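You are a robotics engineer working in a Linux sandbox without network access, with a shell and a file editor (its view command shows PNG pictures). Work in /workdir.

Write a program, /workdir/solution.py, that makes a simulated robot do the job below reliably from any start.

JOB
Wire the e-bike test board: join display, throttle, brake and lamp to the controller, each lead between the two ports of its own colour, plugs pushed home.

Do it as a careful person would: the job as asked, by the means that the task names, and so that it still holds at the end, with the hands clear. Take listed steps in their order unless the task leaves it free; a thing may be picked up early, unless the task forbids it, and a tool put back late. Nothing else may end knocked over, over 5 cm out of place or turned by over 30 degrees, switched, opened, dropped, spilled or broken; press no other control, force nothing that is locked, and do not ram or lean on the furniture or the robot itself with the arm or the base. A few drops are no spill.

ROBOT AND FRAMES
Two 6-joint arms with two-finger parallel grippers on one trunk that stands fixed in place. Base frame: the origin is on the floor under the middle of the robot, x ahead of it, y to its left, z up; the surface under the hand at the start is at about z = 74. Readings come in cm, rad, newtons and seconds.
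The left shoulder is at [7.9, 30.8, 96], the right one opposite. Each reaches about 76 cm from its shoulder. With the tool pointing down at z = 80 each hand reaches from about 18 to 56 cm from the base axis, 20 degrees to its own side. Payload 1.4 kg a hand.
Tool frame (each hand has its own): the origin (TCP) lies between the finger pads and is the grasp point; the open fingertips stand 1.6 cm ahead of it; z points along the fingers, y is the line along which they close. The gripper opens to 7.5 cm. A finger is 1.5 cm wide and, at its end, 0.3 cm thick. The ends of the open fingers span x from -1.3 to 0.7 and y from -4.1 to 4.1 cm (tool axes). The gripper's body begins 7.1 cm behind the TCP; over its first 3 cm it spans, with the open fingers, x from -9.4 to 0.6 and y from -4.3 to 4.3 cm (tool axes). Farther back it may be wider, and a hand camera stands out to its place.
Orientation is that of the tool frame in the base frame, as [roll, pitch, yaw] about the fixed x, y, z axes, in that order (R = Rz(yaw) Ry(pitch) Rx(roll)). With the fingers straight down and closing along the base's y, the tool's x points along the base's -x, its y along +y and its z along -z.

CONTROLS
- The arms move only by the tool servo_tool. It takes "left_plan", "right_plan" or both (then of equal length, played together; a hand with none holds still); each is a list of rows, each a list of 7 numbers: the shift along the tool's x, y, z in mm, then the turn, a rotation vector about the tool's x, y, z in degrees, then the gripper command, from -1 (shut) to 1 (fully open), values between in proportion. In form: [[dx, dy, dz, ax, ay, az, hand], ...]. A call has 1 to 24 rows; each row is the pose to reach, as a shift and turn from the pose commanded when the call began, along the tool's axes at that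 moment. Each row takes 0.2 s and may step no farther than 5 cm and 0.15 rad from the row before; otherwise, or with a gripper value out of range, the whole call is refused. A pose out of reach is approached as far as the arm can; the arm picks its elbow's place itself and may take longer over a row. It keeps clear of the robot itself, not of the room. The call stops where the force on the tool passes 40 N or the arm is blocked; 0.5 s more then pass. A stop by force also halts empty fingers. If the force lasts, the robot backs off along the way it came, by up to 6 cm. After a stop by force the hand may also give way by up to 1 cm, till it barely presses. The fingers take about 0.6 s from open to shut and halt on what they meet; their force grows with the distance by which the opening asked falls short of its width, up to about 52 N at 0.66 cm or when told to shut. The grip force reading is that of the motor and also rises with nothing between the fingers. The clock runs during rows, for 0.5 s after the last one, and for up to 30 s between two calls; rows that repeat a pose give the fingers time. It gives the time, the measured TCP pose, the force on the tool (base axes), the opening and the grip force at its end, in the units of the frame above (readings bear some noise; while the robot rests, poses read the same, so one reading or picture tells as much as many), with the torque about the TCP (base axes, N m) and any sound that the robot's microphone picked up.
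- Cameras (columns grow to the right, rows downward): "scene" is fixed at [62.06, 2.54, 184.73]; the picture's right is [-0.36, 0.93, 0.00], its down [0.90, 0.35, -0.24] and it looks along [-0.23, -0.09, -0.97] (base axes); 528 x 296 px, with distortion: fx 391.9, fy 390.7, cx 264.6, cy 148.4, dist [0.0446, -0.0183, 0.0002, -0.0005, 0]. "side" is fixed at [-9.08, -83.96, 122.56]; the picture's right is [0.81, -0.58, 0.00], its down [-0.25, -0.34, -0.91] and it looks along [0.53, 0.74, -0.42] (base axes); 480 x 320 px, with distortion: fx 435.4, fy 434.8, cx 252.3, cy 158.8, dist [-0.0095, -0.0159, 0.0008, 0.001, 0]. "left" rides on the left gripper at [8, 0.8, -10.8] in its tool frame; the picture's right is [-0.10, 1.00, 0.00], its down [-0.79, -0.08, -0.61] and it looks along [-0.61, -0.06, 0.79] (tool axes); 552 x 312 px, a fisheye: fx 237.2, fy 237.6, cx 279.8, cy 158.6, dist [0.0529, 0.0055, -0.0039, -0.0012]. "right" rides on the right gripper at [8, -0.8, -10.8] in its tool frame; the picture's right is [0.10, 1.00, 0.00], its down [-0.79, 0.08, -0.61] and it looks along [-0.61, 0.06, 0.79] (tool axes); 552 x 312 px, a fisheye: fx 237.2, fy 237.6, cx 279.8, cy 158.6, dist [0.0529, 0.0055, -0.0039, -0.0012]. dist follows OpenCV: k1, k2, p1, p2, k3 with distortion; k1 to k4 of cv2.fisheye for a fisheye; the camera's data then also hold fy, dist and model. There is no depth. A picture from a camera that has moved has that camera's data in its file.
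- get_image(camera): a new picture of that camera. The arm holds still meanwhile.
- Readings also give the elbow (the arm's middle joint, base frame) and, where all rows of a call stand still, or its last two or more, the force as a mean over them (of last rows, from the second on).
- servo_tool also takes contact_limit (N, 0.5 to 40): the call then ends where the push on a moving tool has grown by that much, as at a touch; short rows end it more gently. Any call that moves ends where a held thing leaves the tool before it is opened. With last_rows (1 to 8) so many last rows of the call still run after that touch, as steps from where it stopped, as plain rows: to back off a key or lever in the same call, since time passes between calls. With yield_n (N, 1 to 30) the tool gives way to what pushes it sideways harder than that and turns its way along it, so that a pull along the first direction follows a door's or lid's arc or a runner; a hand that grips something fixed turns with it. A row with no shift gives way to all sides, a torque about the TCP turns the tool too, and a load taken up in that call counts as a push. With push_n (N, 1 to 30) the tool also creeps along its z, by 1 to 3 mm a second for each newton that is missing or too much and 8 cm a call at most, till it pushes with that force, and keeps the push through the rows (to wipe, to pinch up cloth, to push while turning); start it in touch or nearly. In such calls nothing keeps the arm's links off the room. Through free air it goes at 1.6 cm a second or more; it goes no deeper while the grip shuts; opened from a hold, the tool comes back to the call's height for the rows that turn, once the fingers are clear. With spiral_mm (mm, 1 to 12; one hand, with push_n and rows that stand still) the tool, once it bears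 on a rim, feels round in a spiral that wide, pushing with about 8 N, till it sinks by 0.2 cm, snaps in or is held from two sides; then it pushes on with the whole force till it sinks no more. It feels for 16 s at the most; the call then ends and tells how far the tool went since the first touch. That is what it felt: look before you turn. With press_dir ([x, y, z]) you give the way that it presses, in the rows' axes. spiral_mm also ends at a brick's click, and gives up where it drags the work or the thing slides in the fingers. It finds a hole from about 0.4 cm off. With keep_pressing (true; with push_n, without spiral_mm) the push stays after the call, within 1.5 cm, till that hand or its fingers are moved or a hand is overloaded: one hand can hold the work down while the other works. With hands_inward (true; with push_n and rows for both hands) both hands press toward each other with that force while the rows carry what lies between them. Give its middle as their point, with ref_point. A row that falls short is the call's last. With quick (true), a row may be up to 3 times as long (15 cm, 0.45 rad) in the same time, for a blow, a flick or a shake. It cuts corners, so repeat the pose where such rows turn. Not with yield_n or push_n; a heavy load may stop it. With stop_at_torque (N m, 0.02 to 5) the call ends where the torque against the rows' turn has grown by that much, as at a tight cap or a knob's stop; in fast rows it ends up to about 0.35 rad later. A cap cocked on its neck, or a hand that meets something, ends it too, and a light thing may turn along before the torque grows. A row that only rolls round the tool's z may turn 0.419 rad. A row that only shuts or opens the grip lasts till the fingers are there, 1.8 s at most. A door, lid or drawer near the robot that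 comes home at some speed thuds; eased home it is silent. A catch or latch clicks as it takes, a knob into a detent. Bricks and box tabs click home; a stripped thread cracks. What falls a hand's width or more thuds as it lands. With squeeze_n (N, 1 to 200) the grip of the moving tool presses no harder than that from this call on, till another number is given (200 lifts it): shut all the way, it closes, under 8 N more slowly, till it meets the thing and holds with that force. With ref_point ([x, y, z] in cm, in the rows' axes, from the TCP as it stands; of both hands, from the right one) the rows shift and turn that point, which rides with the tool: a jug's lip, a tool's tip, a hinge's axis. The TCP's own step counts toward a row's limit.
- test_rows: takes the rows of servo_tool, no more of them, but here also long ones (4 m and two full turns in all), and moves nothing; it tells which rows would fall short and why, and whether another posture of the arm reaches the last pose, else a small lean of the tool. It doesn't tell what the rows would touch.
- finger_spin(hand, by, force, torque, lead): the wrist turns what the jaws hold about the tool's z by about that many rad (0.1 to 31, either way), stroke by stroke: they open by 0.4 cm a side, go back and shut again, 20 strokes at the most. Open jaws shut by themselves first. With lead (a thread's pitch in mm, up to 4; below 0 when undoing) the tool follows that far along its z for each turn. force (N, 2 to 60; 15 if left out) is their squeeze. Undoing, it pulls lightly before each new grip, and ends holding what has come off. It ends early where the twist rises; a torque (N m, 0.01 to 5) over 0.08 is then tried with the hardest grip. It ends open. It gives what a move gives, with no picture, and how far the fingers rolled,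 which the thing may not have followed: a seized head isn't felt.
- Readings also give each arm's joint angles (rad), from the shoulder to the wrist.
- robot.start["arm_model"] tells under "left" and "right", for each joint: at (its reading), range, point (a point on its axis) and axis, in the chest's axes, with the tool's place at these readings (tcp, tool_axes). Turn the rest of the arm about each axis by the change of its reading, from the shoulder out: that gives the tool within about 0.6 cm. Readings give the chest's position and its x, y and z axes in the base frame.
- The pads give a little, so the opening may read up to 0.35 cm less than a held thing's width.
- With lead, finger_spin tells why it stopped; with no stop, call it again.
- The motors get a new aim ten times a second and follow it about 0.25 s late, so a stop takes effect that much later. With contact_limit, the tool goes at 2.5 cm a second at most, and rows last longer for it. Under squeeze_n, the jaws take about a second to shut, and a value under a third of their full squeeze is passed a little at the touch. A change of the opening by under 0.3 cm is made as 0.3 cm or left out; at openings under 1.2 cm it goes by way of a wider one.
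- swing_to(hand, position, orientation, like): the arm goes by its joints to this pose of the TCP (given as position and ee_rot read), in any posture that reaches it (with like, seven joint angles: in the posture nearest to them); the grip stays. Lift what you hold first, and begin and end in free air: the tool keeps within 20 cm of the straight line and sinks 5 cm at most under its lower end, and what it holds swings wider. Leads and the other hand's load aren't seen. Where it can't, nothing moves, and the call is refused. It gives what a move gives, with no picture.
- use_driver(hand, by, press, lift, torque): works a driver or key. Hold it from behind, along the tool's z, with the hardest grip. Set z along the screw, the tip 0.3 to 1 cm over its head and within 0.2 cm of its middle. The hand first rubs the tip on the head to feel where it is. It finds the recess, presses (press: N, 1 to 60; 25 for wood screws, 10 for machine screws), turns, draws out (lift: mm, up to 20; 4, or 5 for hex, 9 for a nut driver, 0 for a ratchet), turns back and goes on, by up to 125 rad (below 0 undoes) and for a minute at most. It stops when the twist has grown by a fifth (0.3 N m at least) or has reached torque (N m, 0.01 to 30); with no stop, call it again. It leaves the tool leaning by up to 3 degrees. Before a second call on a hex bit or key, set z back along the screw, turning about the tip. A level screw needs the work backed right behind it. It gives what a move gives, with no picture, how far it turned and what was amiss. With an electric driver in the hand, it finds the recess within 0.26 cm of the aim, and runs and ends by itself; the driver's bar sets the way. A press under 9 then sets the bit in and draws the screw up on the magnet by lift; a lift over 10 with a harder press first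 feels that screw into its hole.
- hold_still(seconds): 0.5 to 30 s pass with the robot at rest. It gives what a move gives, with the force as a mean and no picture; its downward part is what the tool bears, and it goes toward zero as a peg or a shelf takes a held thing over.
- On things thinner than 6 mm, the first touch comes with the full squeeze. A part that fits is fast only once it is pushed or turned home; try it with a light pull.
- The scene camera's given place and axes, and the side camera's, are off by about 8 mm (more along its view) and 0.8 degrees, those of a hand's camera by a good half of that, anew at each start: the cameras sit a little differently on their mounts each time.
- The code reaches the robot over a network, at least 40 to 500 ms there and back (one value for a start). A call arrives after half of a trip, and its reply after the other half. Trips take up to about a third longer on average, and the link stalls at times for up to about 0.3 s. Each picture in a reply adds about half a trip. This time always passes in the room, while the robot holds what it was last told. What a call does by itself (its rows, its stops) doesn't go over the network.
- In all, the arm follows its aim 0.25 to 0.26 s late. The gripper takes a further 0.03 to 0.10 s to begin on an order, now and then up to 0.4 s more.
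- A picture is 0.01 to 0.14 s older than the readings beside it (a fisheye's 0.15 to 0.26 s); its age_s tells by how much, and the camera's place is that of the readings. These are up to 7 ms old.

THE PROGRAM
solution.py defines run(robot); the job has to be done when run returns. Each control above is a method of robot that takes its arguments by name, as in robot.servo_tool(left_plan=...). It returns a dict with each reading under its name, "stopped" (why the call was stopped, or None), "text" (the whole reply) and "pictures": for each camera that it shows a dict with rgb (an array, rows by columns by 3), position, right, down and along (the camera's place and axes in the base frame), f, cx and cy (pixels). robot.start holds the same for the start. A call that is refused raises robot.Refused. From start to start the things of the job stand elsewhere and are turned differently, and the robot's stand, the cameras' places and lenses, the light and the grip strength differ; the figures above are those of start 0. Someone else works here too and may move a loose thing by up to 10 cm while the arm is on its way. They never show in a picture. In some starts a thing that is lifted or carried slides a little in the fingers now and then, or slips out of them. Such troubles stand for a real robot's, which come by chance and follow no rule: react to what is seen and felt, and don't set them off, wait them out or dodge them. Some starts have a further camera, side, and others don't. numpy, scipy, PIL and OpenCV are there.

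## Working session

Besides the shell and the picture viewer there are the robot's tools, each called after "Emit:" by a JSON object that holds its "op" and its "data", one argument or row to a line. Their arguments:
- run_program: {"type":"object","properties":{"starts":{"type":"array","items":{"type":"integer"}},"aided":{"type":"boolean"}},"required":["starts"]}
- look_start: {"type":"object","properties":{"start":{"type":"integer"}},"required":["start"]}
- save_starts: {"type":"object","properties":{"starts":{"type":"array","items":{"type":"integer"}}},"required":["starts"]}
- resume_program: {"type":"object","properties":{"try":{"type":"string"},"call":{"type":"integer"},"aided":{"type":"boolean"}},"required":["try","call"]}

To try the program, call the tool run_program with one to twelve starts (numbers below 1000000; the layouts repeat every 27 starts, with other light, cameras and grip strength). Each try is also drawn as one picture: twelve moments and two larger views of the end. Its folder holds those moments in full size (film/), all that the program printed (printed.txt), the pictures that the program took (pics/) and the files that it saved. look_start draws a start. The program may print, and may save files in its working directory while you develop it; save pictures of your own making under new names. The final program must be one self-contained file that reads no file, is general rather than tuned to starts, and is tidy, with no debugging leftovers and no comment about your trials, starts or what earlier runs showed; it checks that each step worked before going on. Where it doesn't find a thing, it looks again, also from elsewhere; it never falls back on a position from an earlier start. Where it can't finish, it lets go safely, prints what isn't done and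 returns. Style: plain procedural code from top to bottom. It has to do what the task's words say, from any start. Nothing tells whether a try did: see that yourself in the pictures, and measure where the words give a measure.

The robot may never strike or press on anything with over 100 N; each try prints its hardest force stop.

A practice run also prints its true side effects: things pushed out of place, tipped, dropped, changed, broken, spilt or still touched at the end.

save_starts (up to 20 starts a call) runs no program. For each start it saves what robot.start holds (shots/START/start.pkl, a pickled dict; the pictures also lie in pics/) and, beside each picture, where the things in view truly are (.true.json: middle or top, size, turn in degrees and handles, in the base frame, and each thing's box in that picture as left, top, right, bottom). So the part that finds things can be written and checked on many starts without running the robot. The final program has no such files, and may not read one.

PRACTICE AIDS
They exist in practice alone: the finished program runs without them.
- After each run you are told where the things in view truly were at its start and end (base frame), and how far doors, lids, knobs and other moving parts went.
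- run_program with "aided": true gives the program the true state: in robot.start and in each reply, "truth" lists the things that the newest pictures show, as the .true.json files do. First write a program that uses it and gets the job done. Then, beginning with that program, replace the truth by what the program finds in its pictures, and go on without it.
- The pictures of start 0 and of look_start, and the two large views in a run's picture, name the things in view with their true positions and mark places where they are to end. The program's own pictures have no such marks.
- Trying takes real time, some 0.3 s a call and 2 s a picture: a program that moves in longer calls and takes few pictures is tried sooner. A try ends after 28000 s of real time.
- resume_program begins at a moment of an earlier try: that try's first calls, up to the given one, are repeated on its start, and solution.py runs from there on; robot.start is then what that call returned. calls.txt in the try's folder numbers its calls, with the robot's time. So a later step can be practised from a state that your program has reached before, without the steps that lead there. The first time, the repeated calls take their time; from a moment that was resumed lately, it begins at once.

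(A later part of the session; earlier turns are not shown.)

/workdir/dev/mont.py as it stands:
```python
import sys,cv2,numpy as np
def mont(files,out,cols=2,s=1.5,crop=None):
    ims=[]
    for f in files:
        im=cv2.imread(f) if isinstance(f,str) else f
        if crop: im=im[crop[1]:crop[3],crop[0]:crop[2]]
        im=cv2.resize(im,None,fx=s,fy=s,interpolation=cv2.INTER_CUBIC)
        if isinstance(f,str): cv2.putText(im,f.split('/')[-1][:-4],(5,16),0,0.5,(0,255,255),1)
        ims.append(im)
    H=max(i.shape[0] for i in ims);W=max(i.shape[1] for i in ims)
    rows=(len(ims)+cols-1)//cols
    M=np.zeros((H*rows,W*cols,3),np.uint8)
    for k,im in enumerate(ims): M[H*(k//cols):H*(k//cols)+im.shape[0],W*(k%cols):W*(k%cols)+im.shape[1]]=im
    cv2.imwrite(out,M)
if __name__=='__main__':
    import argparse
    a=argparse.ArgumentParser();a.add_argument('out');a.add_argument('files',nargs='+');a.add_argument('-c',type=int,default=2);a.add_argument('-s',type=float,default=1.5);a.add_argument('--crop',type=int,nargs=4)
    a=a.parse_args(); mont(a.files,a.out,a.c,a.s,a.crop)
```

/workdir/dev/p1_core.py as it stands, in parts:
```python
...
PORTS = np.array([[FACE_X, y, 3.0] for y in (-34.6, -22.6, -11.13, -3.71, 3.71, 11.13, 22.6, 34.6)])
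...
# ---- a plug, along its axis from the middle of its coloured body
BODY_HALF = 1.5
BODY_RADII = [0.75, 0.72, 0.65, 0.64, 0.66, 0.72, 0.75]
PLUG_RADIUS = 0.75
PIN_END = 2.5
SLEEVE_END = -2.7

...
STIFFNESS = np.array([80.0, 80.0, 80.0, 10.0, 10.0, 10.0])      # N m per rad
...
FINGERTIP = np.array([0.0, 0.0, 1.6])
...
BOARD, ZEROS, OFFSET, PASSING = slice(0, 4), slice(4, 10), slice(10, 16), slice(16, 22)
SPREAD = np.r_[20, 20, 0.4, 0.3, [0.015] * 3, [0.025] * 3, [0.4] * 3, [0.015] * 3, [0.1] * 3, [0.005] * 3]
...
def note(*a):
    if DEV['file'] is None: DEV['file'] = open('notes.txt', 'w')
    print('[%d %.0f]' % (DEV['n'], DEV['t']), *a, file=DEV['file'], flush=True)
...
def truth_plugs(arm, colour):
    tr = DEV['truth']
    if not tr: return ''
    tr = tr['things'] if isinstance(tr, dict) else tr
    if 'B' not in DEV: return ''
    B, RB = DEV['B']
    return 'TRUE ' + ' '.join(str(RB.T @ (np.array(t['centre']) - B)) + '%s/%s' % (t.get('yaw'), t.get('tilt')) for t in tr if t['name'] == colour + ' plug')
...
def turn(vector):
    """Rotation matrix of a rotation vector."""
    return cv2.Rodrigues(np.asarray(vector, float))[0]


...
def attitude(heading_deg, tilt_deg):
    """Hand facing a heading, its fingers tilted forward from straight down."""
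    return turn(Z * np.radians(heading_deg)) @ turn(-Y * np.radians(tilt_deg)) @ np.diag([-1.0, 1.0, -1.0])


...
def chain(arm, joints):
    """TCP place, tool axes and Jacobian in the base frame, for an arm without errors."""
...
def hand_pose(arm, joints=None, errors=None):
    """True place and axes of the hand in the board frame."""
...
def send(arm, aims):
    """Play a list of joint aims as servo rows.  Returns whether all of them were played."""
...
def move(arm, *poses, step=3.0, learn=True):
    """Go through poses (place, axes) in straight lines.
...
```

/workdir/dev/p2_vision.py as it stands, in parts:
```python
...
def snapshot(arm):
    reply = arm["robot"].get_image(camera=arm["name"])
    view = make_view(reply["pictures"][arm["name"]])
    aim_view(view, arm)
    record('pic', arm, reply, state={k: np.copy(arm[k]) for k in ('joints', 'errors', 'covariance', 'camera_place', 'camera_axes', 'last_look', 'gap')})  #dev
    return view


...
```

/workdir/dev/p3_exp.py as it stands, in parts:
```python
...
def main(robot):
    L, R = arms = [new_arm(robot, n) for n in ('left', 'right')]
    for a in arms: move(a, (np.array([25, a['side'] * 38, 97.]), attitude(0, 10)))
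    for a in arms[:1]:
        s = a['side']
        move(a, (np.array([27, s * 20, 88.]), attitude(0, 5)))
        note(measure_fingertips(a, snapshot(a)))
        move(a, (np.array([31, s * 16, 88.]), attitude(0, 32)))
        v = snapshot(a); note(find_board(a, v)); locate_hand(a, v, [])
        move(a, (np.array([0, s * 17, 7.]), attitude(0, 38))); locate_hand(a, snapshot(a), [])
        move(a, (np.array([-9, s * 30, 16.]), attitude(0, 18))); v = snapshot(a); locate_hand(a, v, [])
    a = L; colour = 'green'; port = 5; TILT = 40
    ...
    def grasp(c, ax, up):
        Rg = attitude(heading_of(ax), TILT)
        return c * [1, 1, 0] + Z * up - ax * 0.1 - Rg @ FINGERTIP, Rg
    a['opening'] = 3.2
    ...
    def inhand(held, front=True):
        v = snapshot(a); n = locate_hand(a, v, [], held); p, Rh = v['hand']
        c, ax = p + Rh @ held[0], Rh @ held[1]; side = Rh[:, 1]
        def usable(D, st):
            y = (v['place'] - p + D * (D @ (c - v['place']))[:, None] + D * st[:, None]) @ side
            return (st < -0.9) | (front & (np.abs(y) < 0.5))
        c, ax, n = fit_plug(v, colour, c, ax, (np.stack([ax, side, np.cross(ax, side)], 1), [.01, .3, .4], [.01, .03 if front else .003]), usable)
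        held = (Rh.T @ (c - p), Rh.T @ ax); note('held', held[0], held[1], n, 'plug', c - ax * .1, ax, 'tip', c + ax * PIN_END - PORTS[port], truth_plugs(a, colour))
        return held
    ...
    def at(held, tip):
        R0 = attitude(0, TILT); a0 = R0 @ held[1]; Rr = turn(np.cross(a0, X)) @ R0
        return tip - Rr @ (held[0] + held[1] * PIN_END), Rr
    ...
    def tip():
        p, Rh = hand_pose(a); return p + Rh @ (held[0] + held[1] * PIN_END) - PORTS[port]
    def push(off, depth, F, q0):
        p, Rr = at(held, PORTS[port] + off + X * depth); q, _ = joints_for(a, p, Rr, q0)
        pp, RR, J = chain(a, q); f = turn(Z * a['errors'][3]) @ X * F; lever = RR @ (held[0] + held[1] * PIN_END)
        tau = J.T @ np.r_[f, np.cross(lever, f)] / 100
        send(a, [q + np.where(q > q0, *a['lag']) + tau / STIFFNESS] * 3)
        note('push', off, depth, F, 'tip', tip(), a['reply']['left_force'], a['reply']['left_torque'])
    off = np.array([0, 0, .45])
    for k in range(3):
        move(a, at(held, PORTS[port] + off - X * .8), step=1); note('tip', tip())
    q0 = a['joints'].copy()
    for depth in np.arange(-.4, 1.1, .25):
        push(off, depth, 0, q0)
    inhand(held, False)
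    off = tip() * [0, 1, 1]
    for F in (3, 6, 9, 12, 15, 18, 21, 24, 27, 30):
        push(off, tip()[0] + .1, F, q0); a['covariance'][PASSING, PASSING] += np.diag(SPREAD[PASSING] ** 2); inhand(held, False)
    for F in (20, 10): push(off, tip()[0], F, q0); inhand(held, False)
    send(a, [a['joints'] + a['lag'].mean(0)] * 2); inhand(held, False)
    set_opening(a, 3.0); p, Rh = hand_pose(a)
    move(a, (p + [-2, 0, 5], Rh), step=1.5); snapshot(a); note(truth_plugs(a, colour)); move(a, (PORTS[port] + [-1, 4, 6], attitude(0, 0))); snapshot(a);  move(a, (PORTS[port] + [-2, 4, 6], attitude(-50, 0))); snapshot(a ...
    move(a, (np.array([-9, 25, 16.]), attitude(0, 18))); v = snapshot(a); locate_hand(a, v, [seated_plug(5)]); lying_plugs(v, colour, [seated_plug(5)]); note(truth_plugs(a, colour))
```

```bash
cd /workdir; F=$(ls runs/010_start12/pics/*_left.png | tail -4 | head -3); python3 dev/mont.py v/a.png $F -c 2 -s 1.4
cat > /workdir/solution.py <<'E'
import numpy as np
def run(robot):
    def show():
        t=robot.get_image(camera='left')['truth'];t=t['things'] if isinstance(t,dict) else t
        print('  ',[x for x in t if x['name']=='green plug'][:1])
    robot.servo_tool(left_plan=[[0,0,0,0,0,0,0]]*4);show()
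    robot.servo_tool(left_plan=[[0,0,-15*k,0,0,0,0] for k in (1,2,3)]);show()
    r=robot.swing_to(hand='left',position=[43,15,83],orientation=[3.14,0,3.14]);show()
    r=robot.swing_to(hand='left',position=[44,12,81.5],orientation=[3.14,0,3.14-1.3]);show()
E
```

```text
(no output)
```

Emit:
{"op": "resume_program", "data": {
  "try": "008_start12",
  "call": 93,
  "aided": true
}}

```text
start 12: the program ran to its end; ended at 144 s after 8 calls; force stops 1, the hardest at 40 N; side effects: none; picture: runs/011_start12/film.png
truly, at the start (base frame, cm): green lead middle [40.0, 30.2, 75.5]; green plug middle [43.4, 40.6, 75.9], turned -1.0 degrees; green plug middle [36.9, 40.6, 75.9], turned -1.0 degrees; yellow lead middle [39.7, 7.7, 75.5]; yellow plug middle [43.1, 18.1, 75.9], turned -1.0 degrees; yellow plug middle [36.6, 18.2, 75.9], turned -1.0 degrees; red lead middle [39.5, -8.3, 75.5]; red plug middle [42.7, -18.7, 75.9], turned 179.0 degrees; red plug middle [36.2, -18.6, 75.9], turned 179.0 degrees; blue lead middle [39.3, -30.7, 75.5]; blue plug middle [42.4, -41.2, 75.9], turned 179.0 degrees; blue plug middle [35.9, -41.1, 75.9], turned 179.0 degrees; e-bike test board middle [38.9, -0.2, 81.9], turned -91.0 degrees; carton leaflet middle [68.9, 23.0, 87.3], turned -90.0 degrees; derailleur leaflet middle [68.9, -23.0, 87.3], turned -90.0 degrees
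truly, at the end (base frame, cm): green lead middle [38.4, 22.4, 76.1]; green plug middle [45.6, 10.9, 78.2], turned -94.0 degrees; green plug middle [34.8, 40.1, 75.9], turned 176.0 degrees; yellow lead middle [39.7, 7.7, 75.5]; yellow plug middle [43.1, 18.1, 75.9], turned -1.0 degrees; yellow plug middle [36.6, 18.2, 75.9], turned -1.0 degrees; red lead middle [39.5, -8.3, 75.5]; red plug middle [42.7, -18.7, 75.9], turned 179.0 degrees; red plug middle [36.2, -18.6, 75.9], turned 179.0 degrees; blue lead middle [39.3, -30.7, 75.5]; blue plug middle [42.4, -41.2, 75.9], turned 179.0 degrees; blue plug middle [35.9, -41.1, 75.9], turned 179.0 degrees; e-bike test board middle [38.9, -0.2, 81.9], turned -91.0 degrees; carton leaflet middle [68.9, 23.0, 87.3], turned -90.0 degrees; derailleur leaflet middle [68.9, -23.0, 87.3], turned -90.0 degrees
   [{'name': 'green plug', 'centre': [45.6, 10.9, 78.2], 'size': [1.5, 1.5, 5.2], 'yaw': -94.0, 'tilt': 89, 'foot_top_z': [77.2, 79.3]}]
   [{'name': 'green plug', 'centre': [45.6, 10.9, 78.2], 'size': [1.5, 1.5, 5.2], 'yaw': -94.0, 'tilt': 89, 'foot_top_z': [77.2, 79.3]}]
   [{'name': 'green plug', 'centre': [45.6, 10.9, 78.2], 'size': [1.5, 1.5, 5.2], 'yaw': -94.0, 'tilt': 89, 'foot_top_z': [77.2, 79.3]}]
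   [{'name': 'green plug', 'centre': [45.6, 10.9, 78.2], 'size': [1.5, 1.5, 5.2], 'yaw': -94.0, 'tilt': 89, 'foot_top_z': [77.2, 79.3]}]
```

View /workdir/v/a.png

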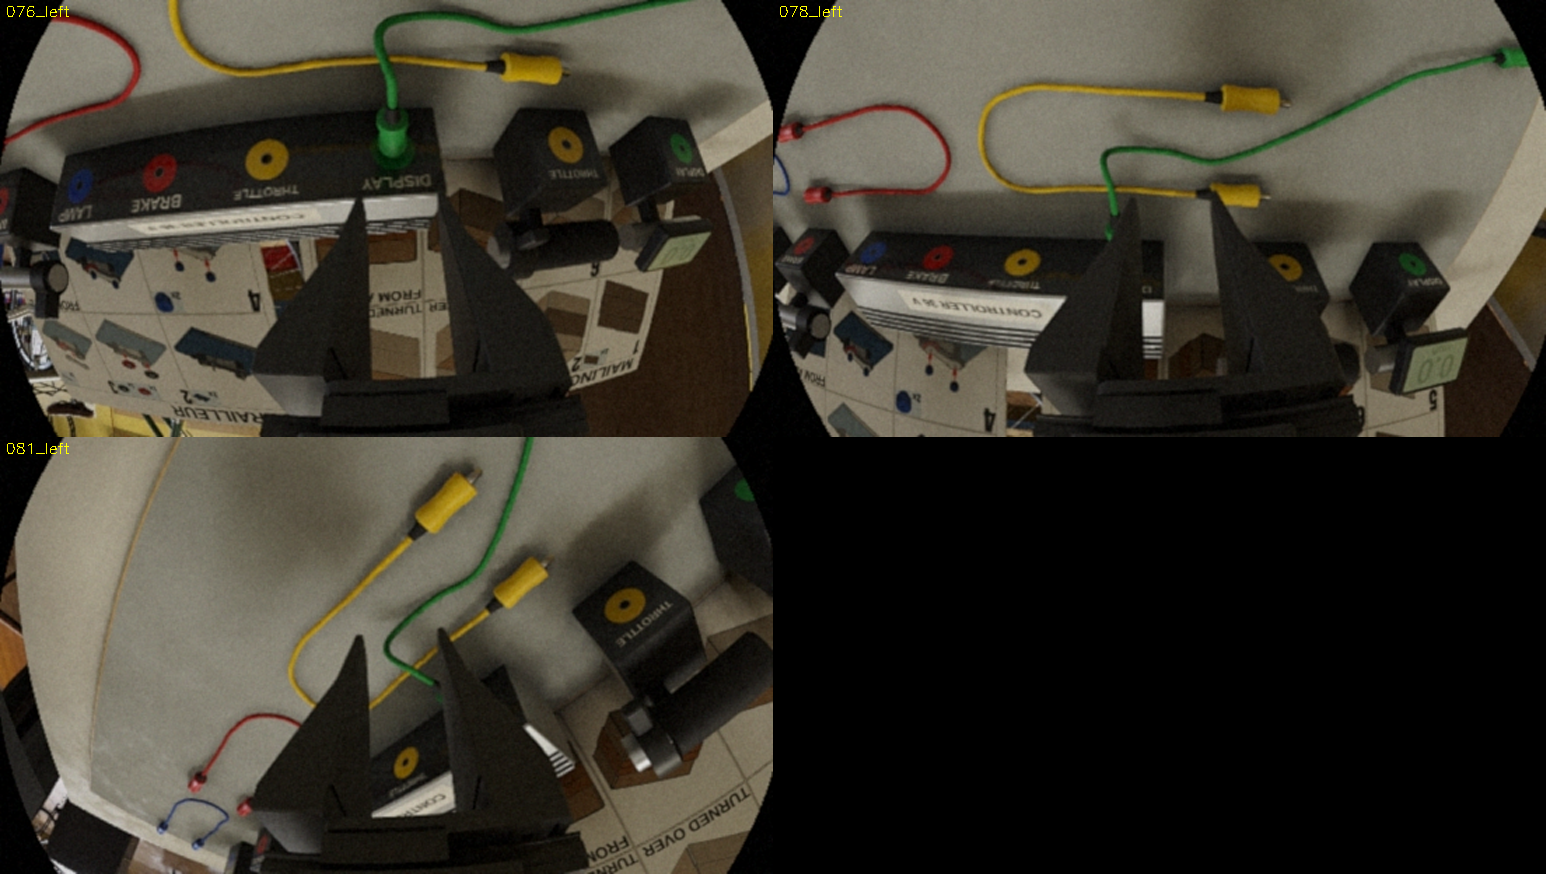

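```bash
cd /workdir; F=$(ls runs/011_start12/pics/*_left.png | tail -3); python3 dev/mont.py v/a.png $F -c 2 -s 2.6 --crop 130 30 430 230
```

```text
(no output)
```

View /workdir/v/a.png

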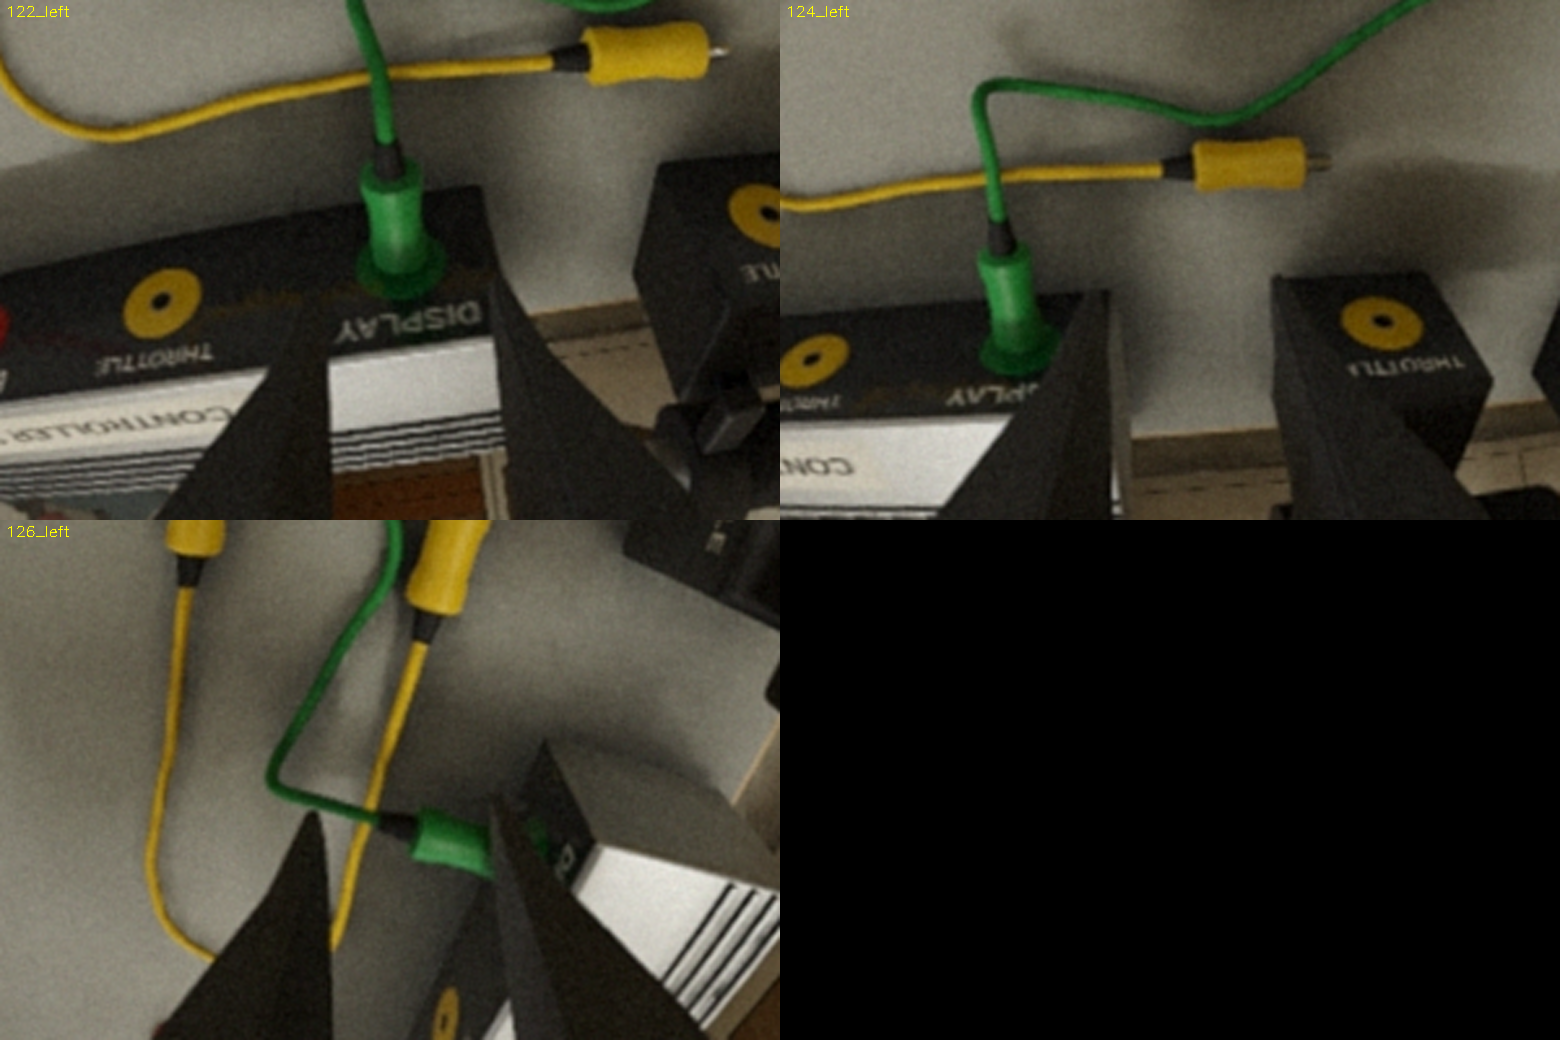

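```bash
cd /workdir; cat > /workdir/solution.py <<'E'
import numpy as np
def run(robot):
    robot.servo_tool(left_plan=[[0,0,-10*k,0,0,0,1] for k in (1,2,3,4,4)])
    for p,y in (([46.0,10,85],1.5),([47.0,8,85],1.55)):
        robot.swing_to(hand='left',position=p,orientation=[3.14,0,3.14-y]);robot.get_image(camera='left')
E
```

```text
(no output)
```

Emit:
{"op": "resume_program", "data": {
  "try": "011_start12",
  "call": 101
}}

```text
start 12: the program ran to its end; ended at 149 s after 5 calls; force stops 0; side effects: none; picture: runs/012_start12/film.png
truly, at the start (base frame, cm): green lead middle [40.0, 30.2, 75.5]; green plug middle [43.4, 40.6, 75.9], turned -1.0 degrees; green plug middle [36.9, 40.6, 75.9], turned -1.0 degrees; yellow lead middle [39.7, 7.7, 75.5]; yellow plug middle [43.1, 18.1, 75.9], turned -1.0 degrees; yellow plug middle [36.6, 18.2, 75.9], turned -1.0 degrees; red lead middle [39.5, -8.3, 75.5]; red plug middle [42.7, -18.7, 75.9], turned 179.0 degrees; red plug middle [36.2, -18.6, 75.9], turned 179.0 degrees; blue lead middle [39.3, -30.7, 75.5]; blue plug middle [42.4, -41.2, 75.9], turned 179.0 degrees; blue plug middle [35.9, -41.1, 75.9], turned 179.0 degrees; e-bike test board middle [38.9, -0.2, 81.9], turned -91.0 degrees; carton leaflet middle [68.9, 23.0, 87.3], turned -90.0 degrees; derailleur leaflet middle [68.9, -23.0, 87.3], turned -90.0 degrees
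truly, at the end (base frame, cm): green lead middle [38.4, 22.4, 76.1]; green plug middle [45.6, 10.9, 78.2], turned -94.0 degrees; green plug middle [34.8, 40.1, 75.9], turned 176.0 degrees; yellow lead middle [39.7, 7.7, 75.5]; yellow plug middle [43.1, 18.1, 75.9], turned -1.0 degrees; yellow plug middle [36.6, 18.2, 75.9], turned -1.0 degrees; red lead middle [39.5, -8.3, 75.5]; red plug middle [42.7, -18.7, 75.9], turned 179.0 degrees; red plug middle [36.2, -18.6, 75.9], turned 179.0 degrees; blue lead middle [39.3, -30.7, 75.5]; blue plug middle [42.4, -41.2, 75.9], turned 179.0 degrees; blue plug middle [35.9, -41.1, 75.9], turned 179.0 degrees; e-bike test board middle [38.9, -0.2, 81.9], turned -91.0 degrees; carton leaflet middle [68.9, 23.0, 87.3], turned -90.0 degrees; derailleur leaflet middle [68.9, -23.0, 87.3], turned -90.0 degrees
```

```bash
cd /workdir; F=$(ls runs/012_start12/pics/*_left.png | tail -2); python3 dev/mont.py v/a.png $F -c 2 -s 5 --crop 210 20 370 170
```

```text
(no output)
```

View /workdir/v/a.png

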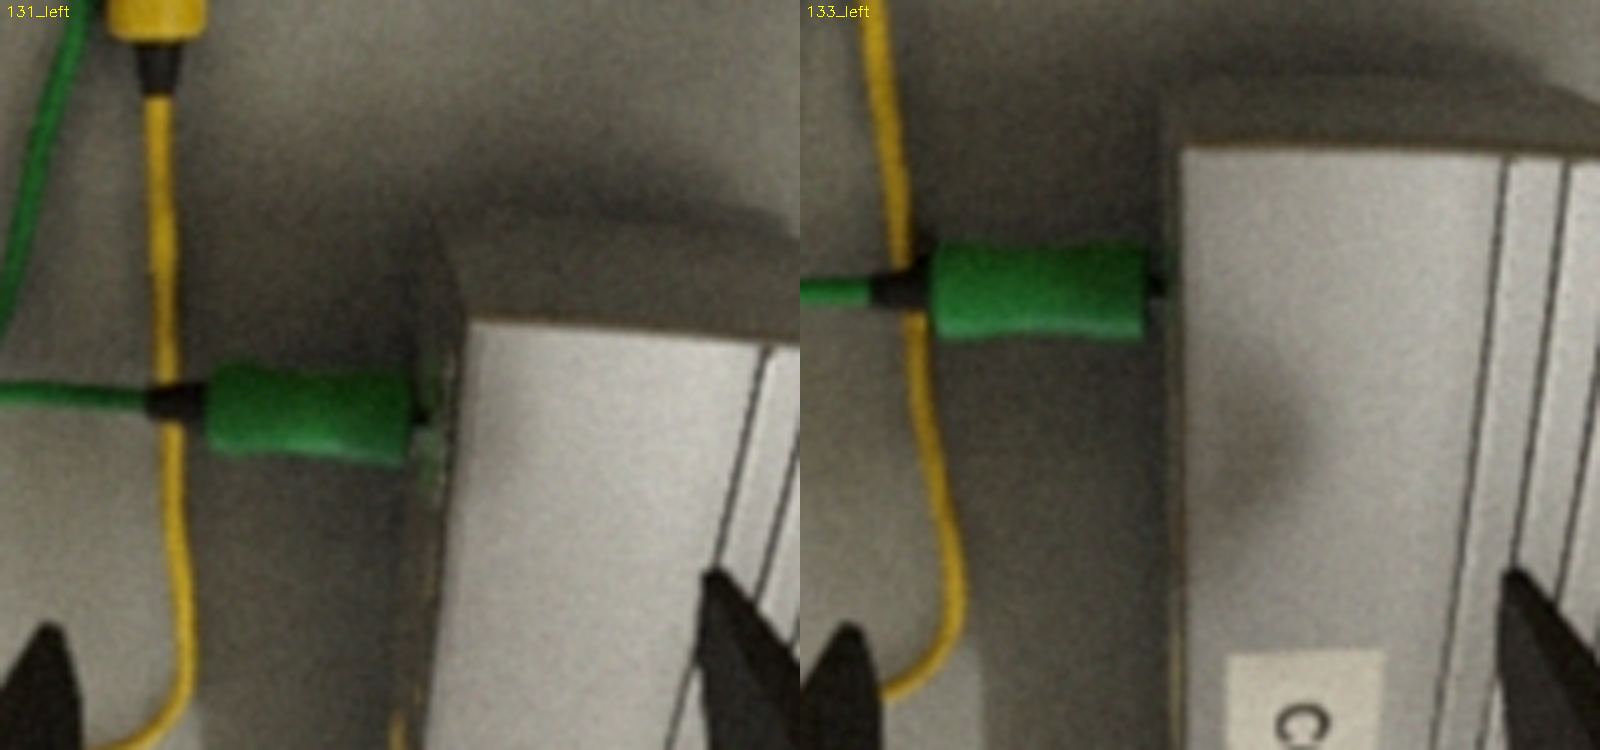

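```bash
cd /workdir/dev; sed -i 's/^BODY_HALF = 1.5/BODY_HALF = 1.6/; s/^PIN_END = 2.5/PIN_END = 2.6/; s/^SLEEVE_END = -2.7/SLEEVE_END = -2.6/' p1_core.py; python3 - <<'E'
s=open('p3_exp.py').read()
s=s.replace("for a in arms[:1]:","for a in arms[::-1]:").replace("'plug', c - ax * .1,","'plug', c,").replace("- ax * 0.1 - Rg","- ax * 0.2 - Rg")
i=s.index("    off = np.array([0, 0, .45])");j=s.index("    for F in (20, 10)")
s=s[:i]+'''    def bear(arm, q, f, point):
        pp, RR, J = chain(arm, q); f = turn(Z * arm['errors'][3]) @ f
        return J.T @ np.r_[f, np.cross(RR @ point, f)] / 100 / STIFFNESS
    R['opening'] = 0.0; Rr = attitude(30, 15); spot = np.array([-12, -8, 0.])
    move(R, (spot + Z * 8 - Rr @ FINGERTIP, Rr), (spot + Z * 1 - Rr @ FINGERTIP, Rr)); move(R, (spot - Z * .5 - Rr @ FINGERTIP, Rr), step=.5, learn=False)
    qr = R['joints'].copy()
    for f in ([0, 0, -8], [0, 0, -16], [0, 0, -25], [-5, 0, -25], [-10, 0, -25]):
        send(R, [qr + bear(R, qr, np.array(f), FINGERTIP)] * 2); p, Rh = hand_pose(R); note('hold', f, p + Rh @ FINGERTIP, R['reply']['right_force'])
    off = np.array([0, 0, .05])
    for k in range(3):
        move(a, at(held, PORTS[port] + off - X * .5), step=1); note('tip', tip())
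    held = inhand(held, False)
    for depth in (-.2, .05, .3):
        move(a, at(held, PORTS[port] + off + X * depth), step=1, learn=False); note('tip', tip(), a['reply']['left_force'])
    q0 = a['joints'].copy()
    inhand(held, False)
    off = np.zeros(3)
    for F in (3, 6, 9, 12, 15, 18, 21, 24, 27, 30, 33):
        push(off, min(1, tip()[0] + .1), F, q0); note('holder', a['reply']['right_force']); a['covariance'][PASSING, PASSING] += np.diag(SPREAD[PASSING] ** 2); inhand(held, False)
'''+s[j:]
i=s.index("    move(a, (p + [-2, 0, 5], Rh), step=1.5)")
s=s[:i]+'''    send(R, [qr + bear(R, qr, np.array([0, 0, -10]), FINGERTIP), qr]); move(R, (spot + Z * 10 - Rr @ FINGERTIP, Rr), (np.array([-9, -30, 16.]), attitude(0, 18)))
    move(a, (p + [-2, 0, 5], Rh), step=1.5); snapshot(a); note(truth_plugs(a, colour)); a['opening'] = 7.5
    move(a, (PORTS[port] + [-3, 0, 8], attitude(0, 0)), (PORTS[port] + [-1, -2, 7], attitude(-88, 0))); snapshot(a)
'''
open('p3_exp.py','w').write(s)
E
cat p1_core.py p2_vision.py p3_exp.py > ../solution.py
```

```text
(no output)
```

Emit:
{"op": "run_program", "data": {
  "starts": [12],
  "aided": true
}}

```text
start 12: the program ran to its end; ended at 122 s after 82 calls; force stops 0; side effects: none; picture: runs/013_start12/film.png
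truly, at the start (base frame, cm): green lead middle [40.0, 30.2, 75.5]; green plug middle [43.4, 40.6, 75.9], turned -1.0 degrees; green plug middle [36.9, 40.6, 75.9], turned -1.0 degrees; yellow lead middle [39.7, 7.7, 75.5]; yellow plug middle [43.1, 18.1, 75.9], turned -1.0 degrees; yellow plug middle [36.6, 18.2, 75.9], turned -1.0 degrees; red lead middle [39.5, -8.3, 75.5]; red plug middle [42.7, -18.7, 75.9], turned 179.0 degrees; red plug middle [36.2, -18.6, 75.9], turned 179.0 degrees; blue lead middle [39.3, -30.7, 75.5]; blue plug middle [42.4, -41.2, 75.9], turned 179.0 degrees; blue plug middle [35.9, -41.1, 75.9], turned 179.0 degrees; e-bike test board middle [38.9, -0.2, 81.9], turned -91.0 degrees; carton leaflet middle [68.9, 23.0, 87.3], turned -90.0 degrees; derailleur leaflet middle [68.9, -23.0, 87.3], turned -90.0 degrees
truly, at the end (base frame, cm): green lead middle [38.1, 22.1, 76.2]; green plug middle [45.9, 10.8, 78.2], turned -91.0 degrees; green plug middle [34.9, 40.1, 75.9], turned 178.0 degrees; yellow lead middle [39.7, 7.7, 75.5]; yellow plug middle [43.1, 18.1, 75.9], turned -1.0 degrees; yellow plug middle [36.6, 18.2, 75.9], turned -1.0 degrees; red lead middle [39.6, -8.3, 75.5]; red plug middle [42.7, -18.7, 75.9], turned 179.0 degrees; red plug middle [36.2, -18.6, 75.9], turned 179.0 degrees; blue lead middle [39.3, -30.7, 75.5]; blue plug middle [42.4, -41.2, 75.9], turned 179.0 degrees; blue plug middle [35.9, -41.1, 75.9], turned 179.0 degrees; e-bike test board middle [38.9, -0.2, 81.9], turned -91.0 degrees; carton leaflet middle [68.9, 23.0, 87.3], turned -90.0 degrees; derailleur leaflet middle [68.9, -23.0, 87.3], turned -90.0 degrees
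```

```bash
cd /workdir; grep -v -e cand -e locate $(ls -d runs/* | tail -1)/notes.txt | tail -n +16 | sed 's/\[-4.[0-9 ]* 40.*//' | cut -c1-220
```

```text
[22 38]   fit [ 3.59 41.31  0.64] 89.9 0.00 82
[22 38]   fit [-2.98 41.43  0.66] 90.6 0.01 80
[22 38] TRUE [ 4.02 40.9   0.7 ]-1.0/90 [-2.48 40.83  0.7 ]-1.0/90
[24 41] at grasp [-0.65 -0.16  1.15] tip z -0.013357135075942272 [-2.4, 0.5, 0.0]
[25 43] gap 1.33 51.7
[26 43] held [-0.61 -0.04  1.19] [-0.76  0.    0.64] 60 plug [ 3.46 41.02  0.7 ] [-0.01  1.   -0.  ] tip [-5.1  32.49 -2.31] TRUE [ 3.82 40.9   0.8 ]0.0/90 [-2.48 40.83  0.7 ]-1.0/90
[29 50] held [-0.6  -0.06  1.2 ] [-0.78  0.    0.62] 45 plug [ 2.95 11.23  5.24] [1.   0.   0.02] tip [-3.    0.11  2.31] TRUE [ 3.17 11.19  5.2 ]-90.0/90 
[31 53] held [-0.61 -0.05  1.18] [-0.78  0.    0.62] 44 plug [ 4.57 10.98  3.08] [ 1.   -0.01  0.01] tip [-1.38 -0.17  0.1 ] TRUE [ 4.77 10.91  3.  ]-90.0/89 
[32 56] TEXT ["right hand out of reach, approached as far as the arm can: row 11 (row 11: the arm would meet the robot's body; short by 0.6 cm and 0.0 rad)"]
[33 57] TEXT ["right hand out of reach, approached as far as the arm can: row 1 (row 1: the arm would meet the robot's body; short by 1.3 cm and 0.035 rad)"]
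[34 58] hold [0, 0, -8] [-14.28  -9.1    1.53] [3.1, 1.6, -1.8]
[35 60] hold [0, 0, -16] [-15.38 -10.11   1.28] [1.6, 0.1, 1.1]
[36 61] hold [0, 0, -25] [-17.08 -11.95   0.43] [0.3, -0.5, 2.1]
[37 62] TEXT ["right hand out of reach, approached as far as the arm can: row 2 (row 2: the arm would meet the robot's body; short by 0.4 cm and 0.017 rad)"]
[37 62] hold [-5, 0, -25] [-19.63 -12.81   0.47] [1.4, -0.3, 2.8]
[38 63] TEXT ["right hand out of reach, approached as far as the arm can: row 1 (row 1: the arm would meet the robot's body; short by 1.7 cm and 0.07 rad)"]
[38 63] hold [-10, 0, -25] [-19.83 -12.85   0.47] [0.7, -0.6, 2.4]
[39 65] tip [-0.5  -0.05  0.01]
[40 66] tip [-0.42 -0.    0.15]
[41 68] tip [-0.49 -0.05  0.07]
[42 68] held [-0.62 -0.05  1.17] [-0.78  0.    0.62] 45 plug [ 5.56 11.2   3.16] [ 1. -0.  0.] tip [-0.39  0.06  0.17] TRUE [ 5.77 11.12  3.1 ]-90.0/89 
[43 70] tip [-0.3  -0.   -0.02] [-0.4, 1.0, 1.1]
[44 71] tip [-0.1   0.09  0.05] [-1.6, 2.1, 0.9]
[45 73] tip [-0.03  0.11 -0.01] [-3.7, 2.2, 2.0]
[46 73] held [-0.6  -0.05  1.19] [-0.78  0.    0.62] 44 plug [ 5.84 11.12  2.97] [ 1.   -0.   -0.01] tip [-0.11 -0.01 -0.05] TRUE [ 5.97 11.02  3.  ]-90.0/91 
[47 75] push [0. 0. 0.] -0.008526985492780165 3 tip [0.11 0.05 0.13] [-1.0, -3.7, 0.9] [-0.01, 0.07, 0.01]
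[47 75] holder [0.8, 1.2, 1.7]
[48 75] held [-0.6  -0.06  1.19] [-0.78  0.    0.62] 38 plug [ 5.91 11.12  2.95] [ 1. -0.  0.] tip [-0.04 -0.02 -0.05] TRUE [ 6.07 11.03  2.9 ]-90.0/92 
[49 77] push [0. 0. 0.] 0.05929069539177903 6 tip [ 0.01  0.09 -0.03] [-4.4, -2.7, -0.1] [0.04, 0.14, -0.02]
[49 77] holder [0.9, -0.4, 0.5]
[50 77] held [-0.6  -0.06  1.19] [-0.78  0.    0.62] 38 plug [ 5.93 11.12  2.94] [ 1. -0.  0.] tip [-0.02 -0.02 -0.05] TRUE [ 6.07 11.13  2.9 ]-90.0/92 
[51 78] push [0. 0. 0.] 0.08190001134483219 9 tip [0.09 0.08 0.02] [-6.5, -1.3, -1.9] [0.01, 0.26, 0.01]
[51 78] holder [0.7, -0.7, 1.7]
[52 78] held [-0.6  -0.05  1.19] [-0.78  0.    0.62] 40 plug [ 5.96 11.13  2.96] [ 1. -0.  0.] tip [ 0.01  0.   -0.03] TRUE [ 6.17 11.13  2.9 ]-91.0/92 
[53 80] push [0. 0. 0.] 0.11300896011973052 12 tip [0.21 0.05 0.02] [-13.7, -2.1, 1.7] [0.06, 0.23, 0.02]
[53 80] holder [-0.1, -0.3, 1.1]
[54 80] held [-0.6  -0.05  1.19] [-0.78  0.    0.62] 42 plug [ 6.07 11.13  2.95] [1.   0.   0.01] tip [ 0.12  0.   -0.03] TRUE [ 6.27 11.13  2.9 ]-91.0/92 
[55 82] push [0. 0. 0.] 0.2237321933016844 15 tip [0.36 0.03 0.12] [-21.3, 2.5, 0.6] [0.05, 0.17, 0.05]
[55 82] holder [0.7, -0.7, 1.6]
[56 82] held [-0.59 -0.05  1.2 ] [-0.78  0.    0.62] 41 plug [ 6.14 11.14  2.93] [1.   0.   0.01] tip [ 0.19  0.01 -0.05] TRUE [ 6.27 11.13  2.9 ]-91.0/92 
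[57 84] push [0. 0. 0.] 0.29495859883789455 18 tip [0.32 0.08 0.01] [-25.9, 2.8, 0.6] [-0.1, 0.07, 0.02]
[57 84] holder [0.5, -0.6, 1.3]
[58 84] held [-0.6  -0.05  1.19] [-0.78  0.    0.62] 46 plug [ 6.23 11.13  2.95] [1.   0.   0.01] tip [ 0.28  0.01 -0.03] TRUE [ 6.37 11.13  2.9 ]-91.0/92 
[59 86] push [0. 0. 0.] 0.37933615827574696 21 tip [0.47 0.01 0.06] [-28.0, 3.8, 0.8] [-0.07, 0.17, 0.03]
[59 86] holder [2.2, 0.5, 1.7]
[60 86] held [-0.6  -0.04  1.19] [-0.78  0.    0.62] 42 plug [ 6.27 11.15  2.95] [ 1.   -0.    0.01] tip [ 0.32  0.01 -0.03] TRUE [ 6.47 11.13  2.9 ]-91.0/92 
[61 88] TEXT ['heard: snap']
[61 88] push [0. 0. 0.] 0.42637066733312634 24 tip [0.78 0.04 0.09] [-30.8, 3.1, 1.4] [-0.09, 0.2, 0.02]
[61 88] holder [0.0, -1.4, 1.6]
[62 88] held [-0.59 -0.05  1.2 ] [-0.78  0.    0.62] 43 plug [ 6.66 11.14  2.94] [1.   0.   0.01] tip [ 0.71  0.02 -0.02] TRUE [ 6.87 11.14  2.9 ]-91.0/92 
[63 90] TEXT ['stops so far: 1', 'stopped in row 3 (left hand): the arm was blocked; the commanded pose is now the measured one']
[63 90] STOPPED stopped in row 3 (left hand): the arm was blocked; the commanded pose is now the measured one time_s: 90.2
left_position: [44.87, 10.6, 79.65]
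left_ee_rot: [-3.121, 0.693, 3.126]
left_force: [-1.0, -0.6, 1.2]
left_mean force: [-34.97, 3.22, 0.57]
left_torque: [0.1, -0.03, 0.04]
left_finger_gap: 1.33
left_finger_force: 52.4
left_joint angles: [0.539, 0.503, 0.0, 2.098, -0.091, 1.878, 0.415]
left_elbow: [18.68, 22.37, 119.11]
right_position: [19.23, -12.49, 77.31]
right_ee_rot: [-3.119, -0.037, -2.576]
right_force: [1.1, 0.4, -0.4]
right_mean force: [0.67, -0.76, 1.49]
right_torque: [0.01, 0.02, 0.03]
right_finger_gap: 0.0
right_finger_force: 40.3
right_joint angles: [0.873, 0.356, 0.0, 2.344, 0.483, 1.581, 0.307]
right_elbow: [13.2, -21.39, 120.69]
left joints allow a turn about the tool's z of: [2.443, -1.571]
chest position: [-0.0, 0.02, 95.99]
chest axes: [[1.0, 0.0, 0.0001], [0.0, 1.0, 0.0], [-0.0001, 0.0, 1.0]]
stops so far: 1
stopped in row 3 (left hand): the arm was blocked; the commanded pose is now the measured one
[63 90] push [0. 0. 0.] 0.8124376978183537 27 tip [ 0.18 -0.16 -0.29] [-1.0, -0.6, 1.2] [0.1, -0.03, 0.04]
[63 90] holder [1.1, 0.4, -0.4]
[64 90] held [-0.6  -0.05  1.19] [-0.78  0.    0.62] 42 plug [ 6.66 11.14  3.  ] [ 1.    0.   -0.01] tip [ 0.71  0.02 -0.01] TRUE [ 6.87 11.14  3.  ]-91.0/91 
[65 93] TEXT ['stops so far: 2', 'stopped in row 9 (left hand): the arm was blocked; the commanded pose is now the measured one']
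[65 93] STOPPED stopped in row 9 (left hand): the arm was blocked; the commanded pose is now the measured one time_s: 93.2
left_position: [44.93, 10.64, 79.7]
left_ee_rot: [-3.122, 0.698, 3.121]
left_force: [-1.3, -1.8, 0.0]
left_mean force: [-30.81, 0.44, 1.15]
left_torque: [0.12, 0.05, 0.03]
left_finger_gap: 1.33
left_finger_force: 51.9
left_joint angles: [0.539, 0.501, 0.0, 2.1, -0.098, 1.876, 0.408]
left_elbow: [18.61, 22.49, 119.21]
right_position: [19.26, -12.52, 77.3]
right_ee_rot: [-3.119, -0.037, -2.577]
right_force: [-0.6, 0.3, 0.4]
right_mean force: [-0.01, 0.55, 1.15]
right_torque: [-0.05, -0.03, 0.0]
right_finger_gap: 0.0
right_finger_force: 40.9
right_joint angles: [0.871, 0.356, 0.0, 2.344, 0.483, 1.581, 0.307]
right_elbow: [13.2, -21.39, 120.69]
left joints allow a turn about the tool's z of: [2.443, -1.571]
chest position: [0.01, 0.02, 95.99]
chest axes: [[1.0, 0.0, 0.0001], [0.0, 1.0, 0.0], [-0.0001, 0.0, 1.0]]
stops so far: 2
stopped in row 9 (left hand): the arm was blocked; the commanded pose is now the measured one
[65 93] push [0. 0. 0.] 0.8119799488794509 30 tip [ 0.79 -0.05  0.12] [-1.3, -1.8, 0.0] [0.12, 0.05, 0.03]
[65 93] holder [-0.6, 0.3, 0.4]
[66 93] held [-0.6  -0.05  1.19] [-0.78  0.    0.62] 43 plug [ 6.69 11.16  3.01] [ 1. -0.  0.] tip [0.74 0.02 0.01] TRUE [ 6.87 11.14  3.  ]-91.0/91 
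[67 96] TEXT ['stops so far: 3', 'stopped in row 10 (left hand): the arm was blocked; the commanded pose is now the measured one']
[67 96] STOPPED stopped in row 10 (left hand): the arm was blocked; the commanded pose is now the measured one time_s: 96.3
left_position: [45.03, 10.65, 79.82]
left_ee_rot: [-3.115, 0.707, 3.126]
left_force: [1.4, -4.3, -3.3]
left_mean force: [-33.81, 1.84, 0.08]
left_torque: [0.19, 0.18, 0.05]
left_finger_gap: 1.33
left_finger_force: 51.5
left_joint angles: [0.536, 0.496, 0.0, 2.108, -0.113, 1.874, 0.407]
left_elbow: [18.51, 22.51, 119.2]
right_position: [19.28, -12.53, 77.3]
right_ee_rot: [-3.119, -0.037, -2.577]
right_force: [0.0, 0.6, -0.4]
right_mean force: [-0.81, 0.14, -0.67]
right_torque: [-0.04, -0.03, -0.03]
right_finger_gap: 0.0
right_finger_force: 39.6
right_joint angles: [0.869, 0.356, 0.0, 2.344, 0.483, 1.581, 0.307]
right_elbow: [13.2, -21.39, 120.69]
left joints allow a turn about the tool's z of: [2.443, -1.571]
chest position: [0.02, 0.02, 95.99]
chest axes: [[1.0, -0.0001, 0.0], [0.0001, 1.0, 0.0], [0.0, 0.0, 1.0]]
stops so far: 3
stopped in row 10 (left hand): the arm was blocked; the commanded pose is now the measured one
[67 96] push [0. 0. 0.] 0.8393712362515874 33 tip [0.87 0.06 0.2 ] [1.4, -4.3, -3.3] [0.19, 0.18, 0.05]
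[67 96] holder [0.0, 0.6, -0.4]
[68 96] held [-0.6  -0.04  1.19] [-0.78  0.    0.62] 42 plug [ 6.7  11.16  3.05] [ 1.   -0.    0.01] tip [0.75 0.02 0.07] TRUE [ 6.87 11.14  3.  ]-91.0/90 
[69 99] TEXT ['stops so far: 3']
[69 99] push [0. 0. 0.] 0.7536893357638732 20 tip [1.05 0.19 0.13] [-30.4, 4.8, 3.9] [-0.09, 0.17, 0.0]
[70 99] held [-0.59 -0.04  1.2 ] [-0.78  0.    0.62] 44 plug [ 6.7  11.16  3.03] [ 1.   -0.    0.01] tip [0.75 0.02 0.06] TRUE [ 6.87 11.14  3.  ]-91.0/90 
[71 101] TEXT ['stops so far: 3']
[71 101] push [0. 0. 0.] 0.7550140303055599 10 tip [ 0.48 -0.02 -0.08] [-19.8, 2.1, 3.6] [-0.06, -0.12, 0.03]
[72 101] held [-0.6  -0.04  1.19] [-0.78  0.    0.62] 40 plug [ 6.7  11.17  3.06] [ 1.   -0.01 -0.  ] tip [0.75 0.02 0.05] TRUE [ 6.87 11.14  3.  ]-91.0/90 
[73 103] TEXT ['stops so far: 3']
[74 103] held [-0.59 -0.04  1.2 ] [-0.78  0.    0.62] 39 plug [ 6.7  11.16  3.06] [ 1.   -0.01 -0.01] tip [0.75 0.02 0.03] TRUE [ 6.87 11.14  3.  ]-91.0/90 
[75 106] TEXT ['stops so far: 3']
[76 108] TEXT ['stops so far: 3']
[77 112] TEXT ['stops so far: 3']
[78 114] TEXT ['stops so far: 3']
[79 114] TRUE [ 6.87 11.14  3.  ]-91.0/90 
[80 120] TEXT ['stops so far: 3']
[81 121] TEXT ['stops so far: 3']
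```

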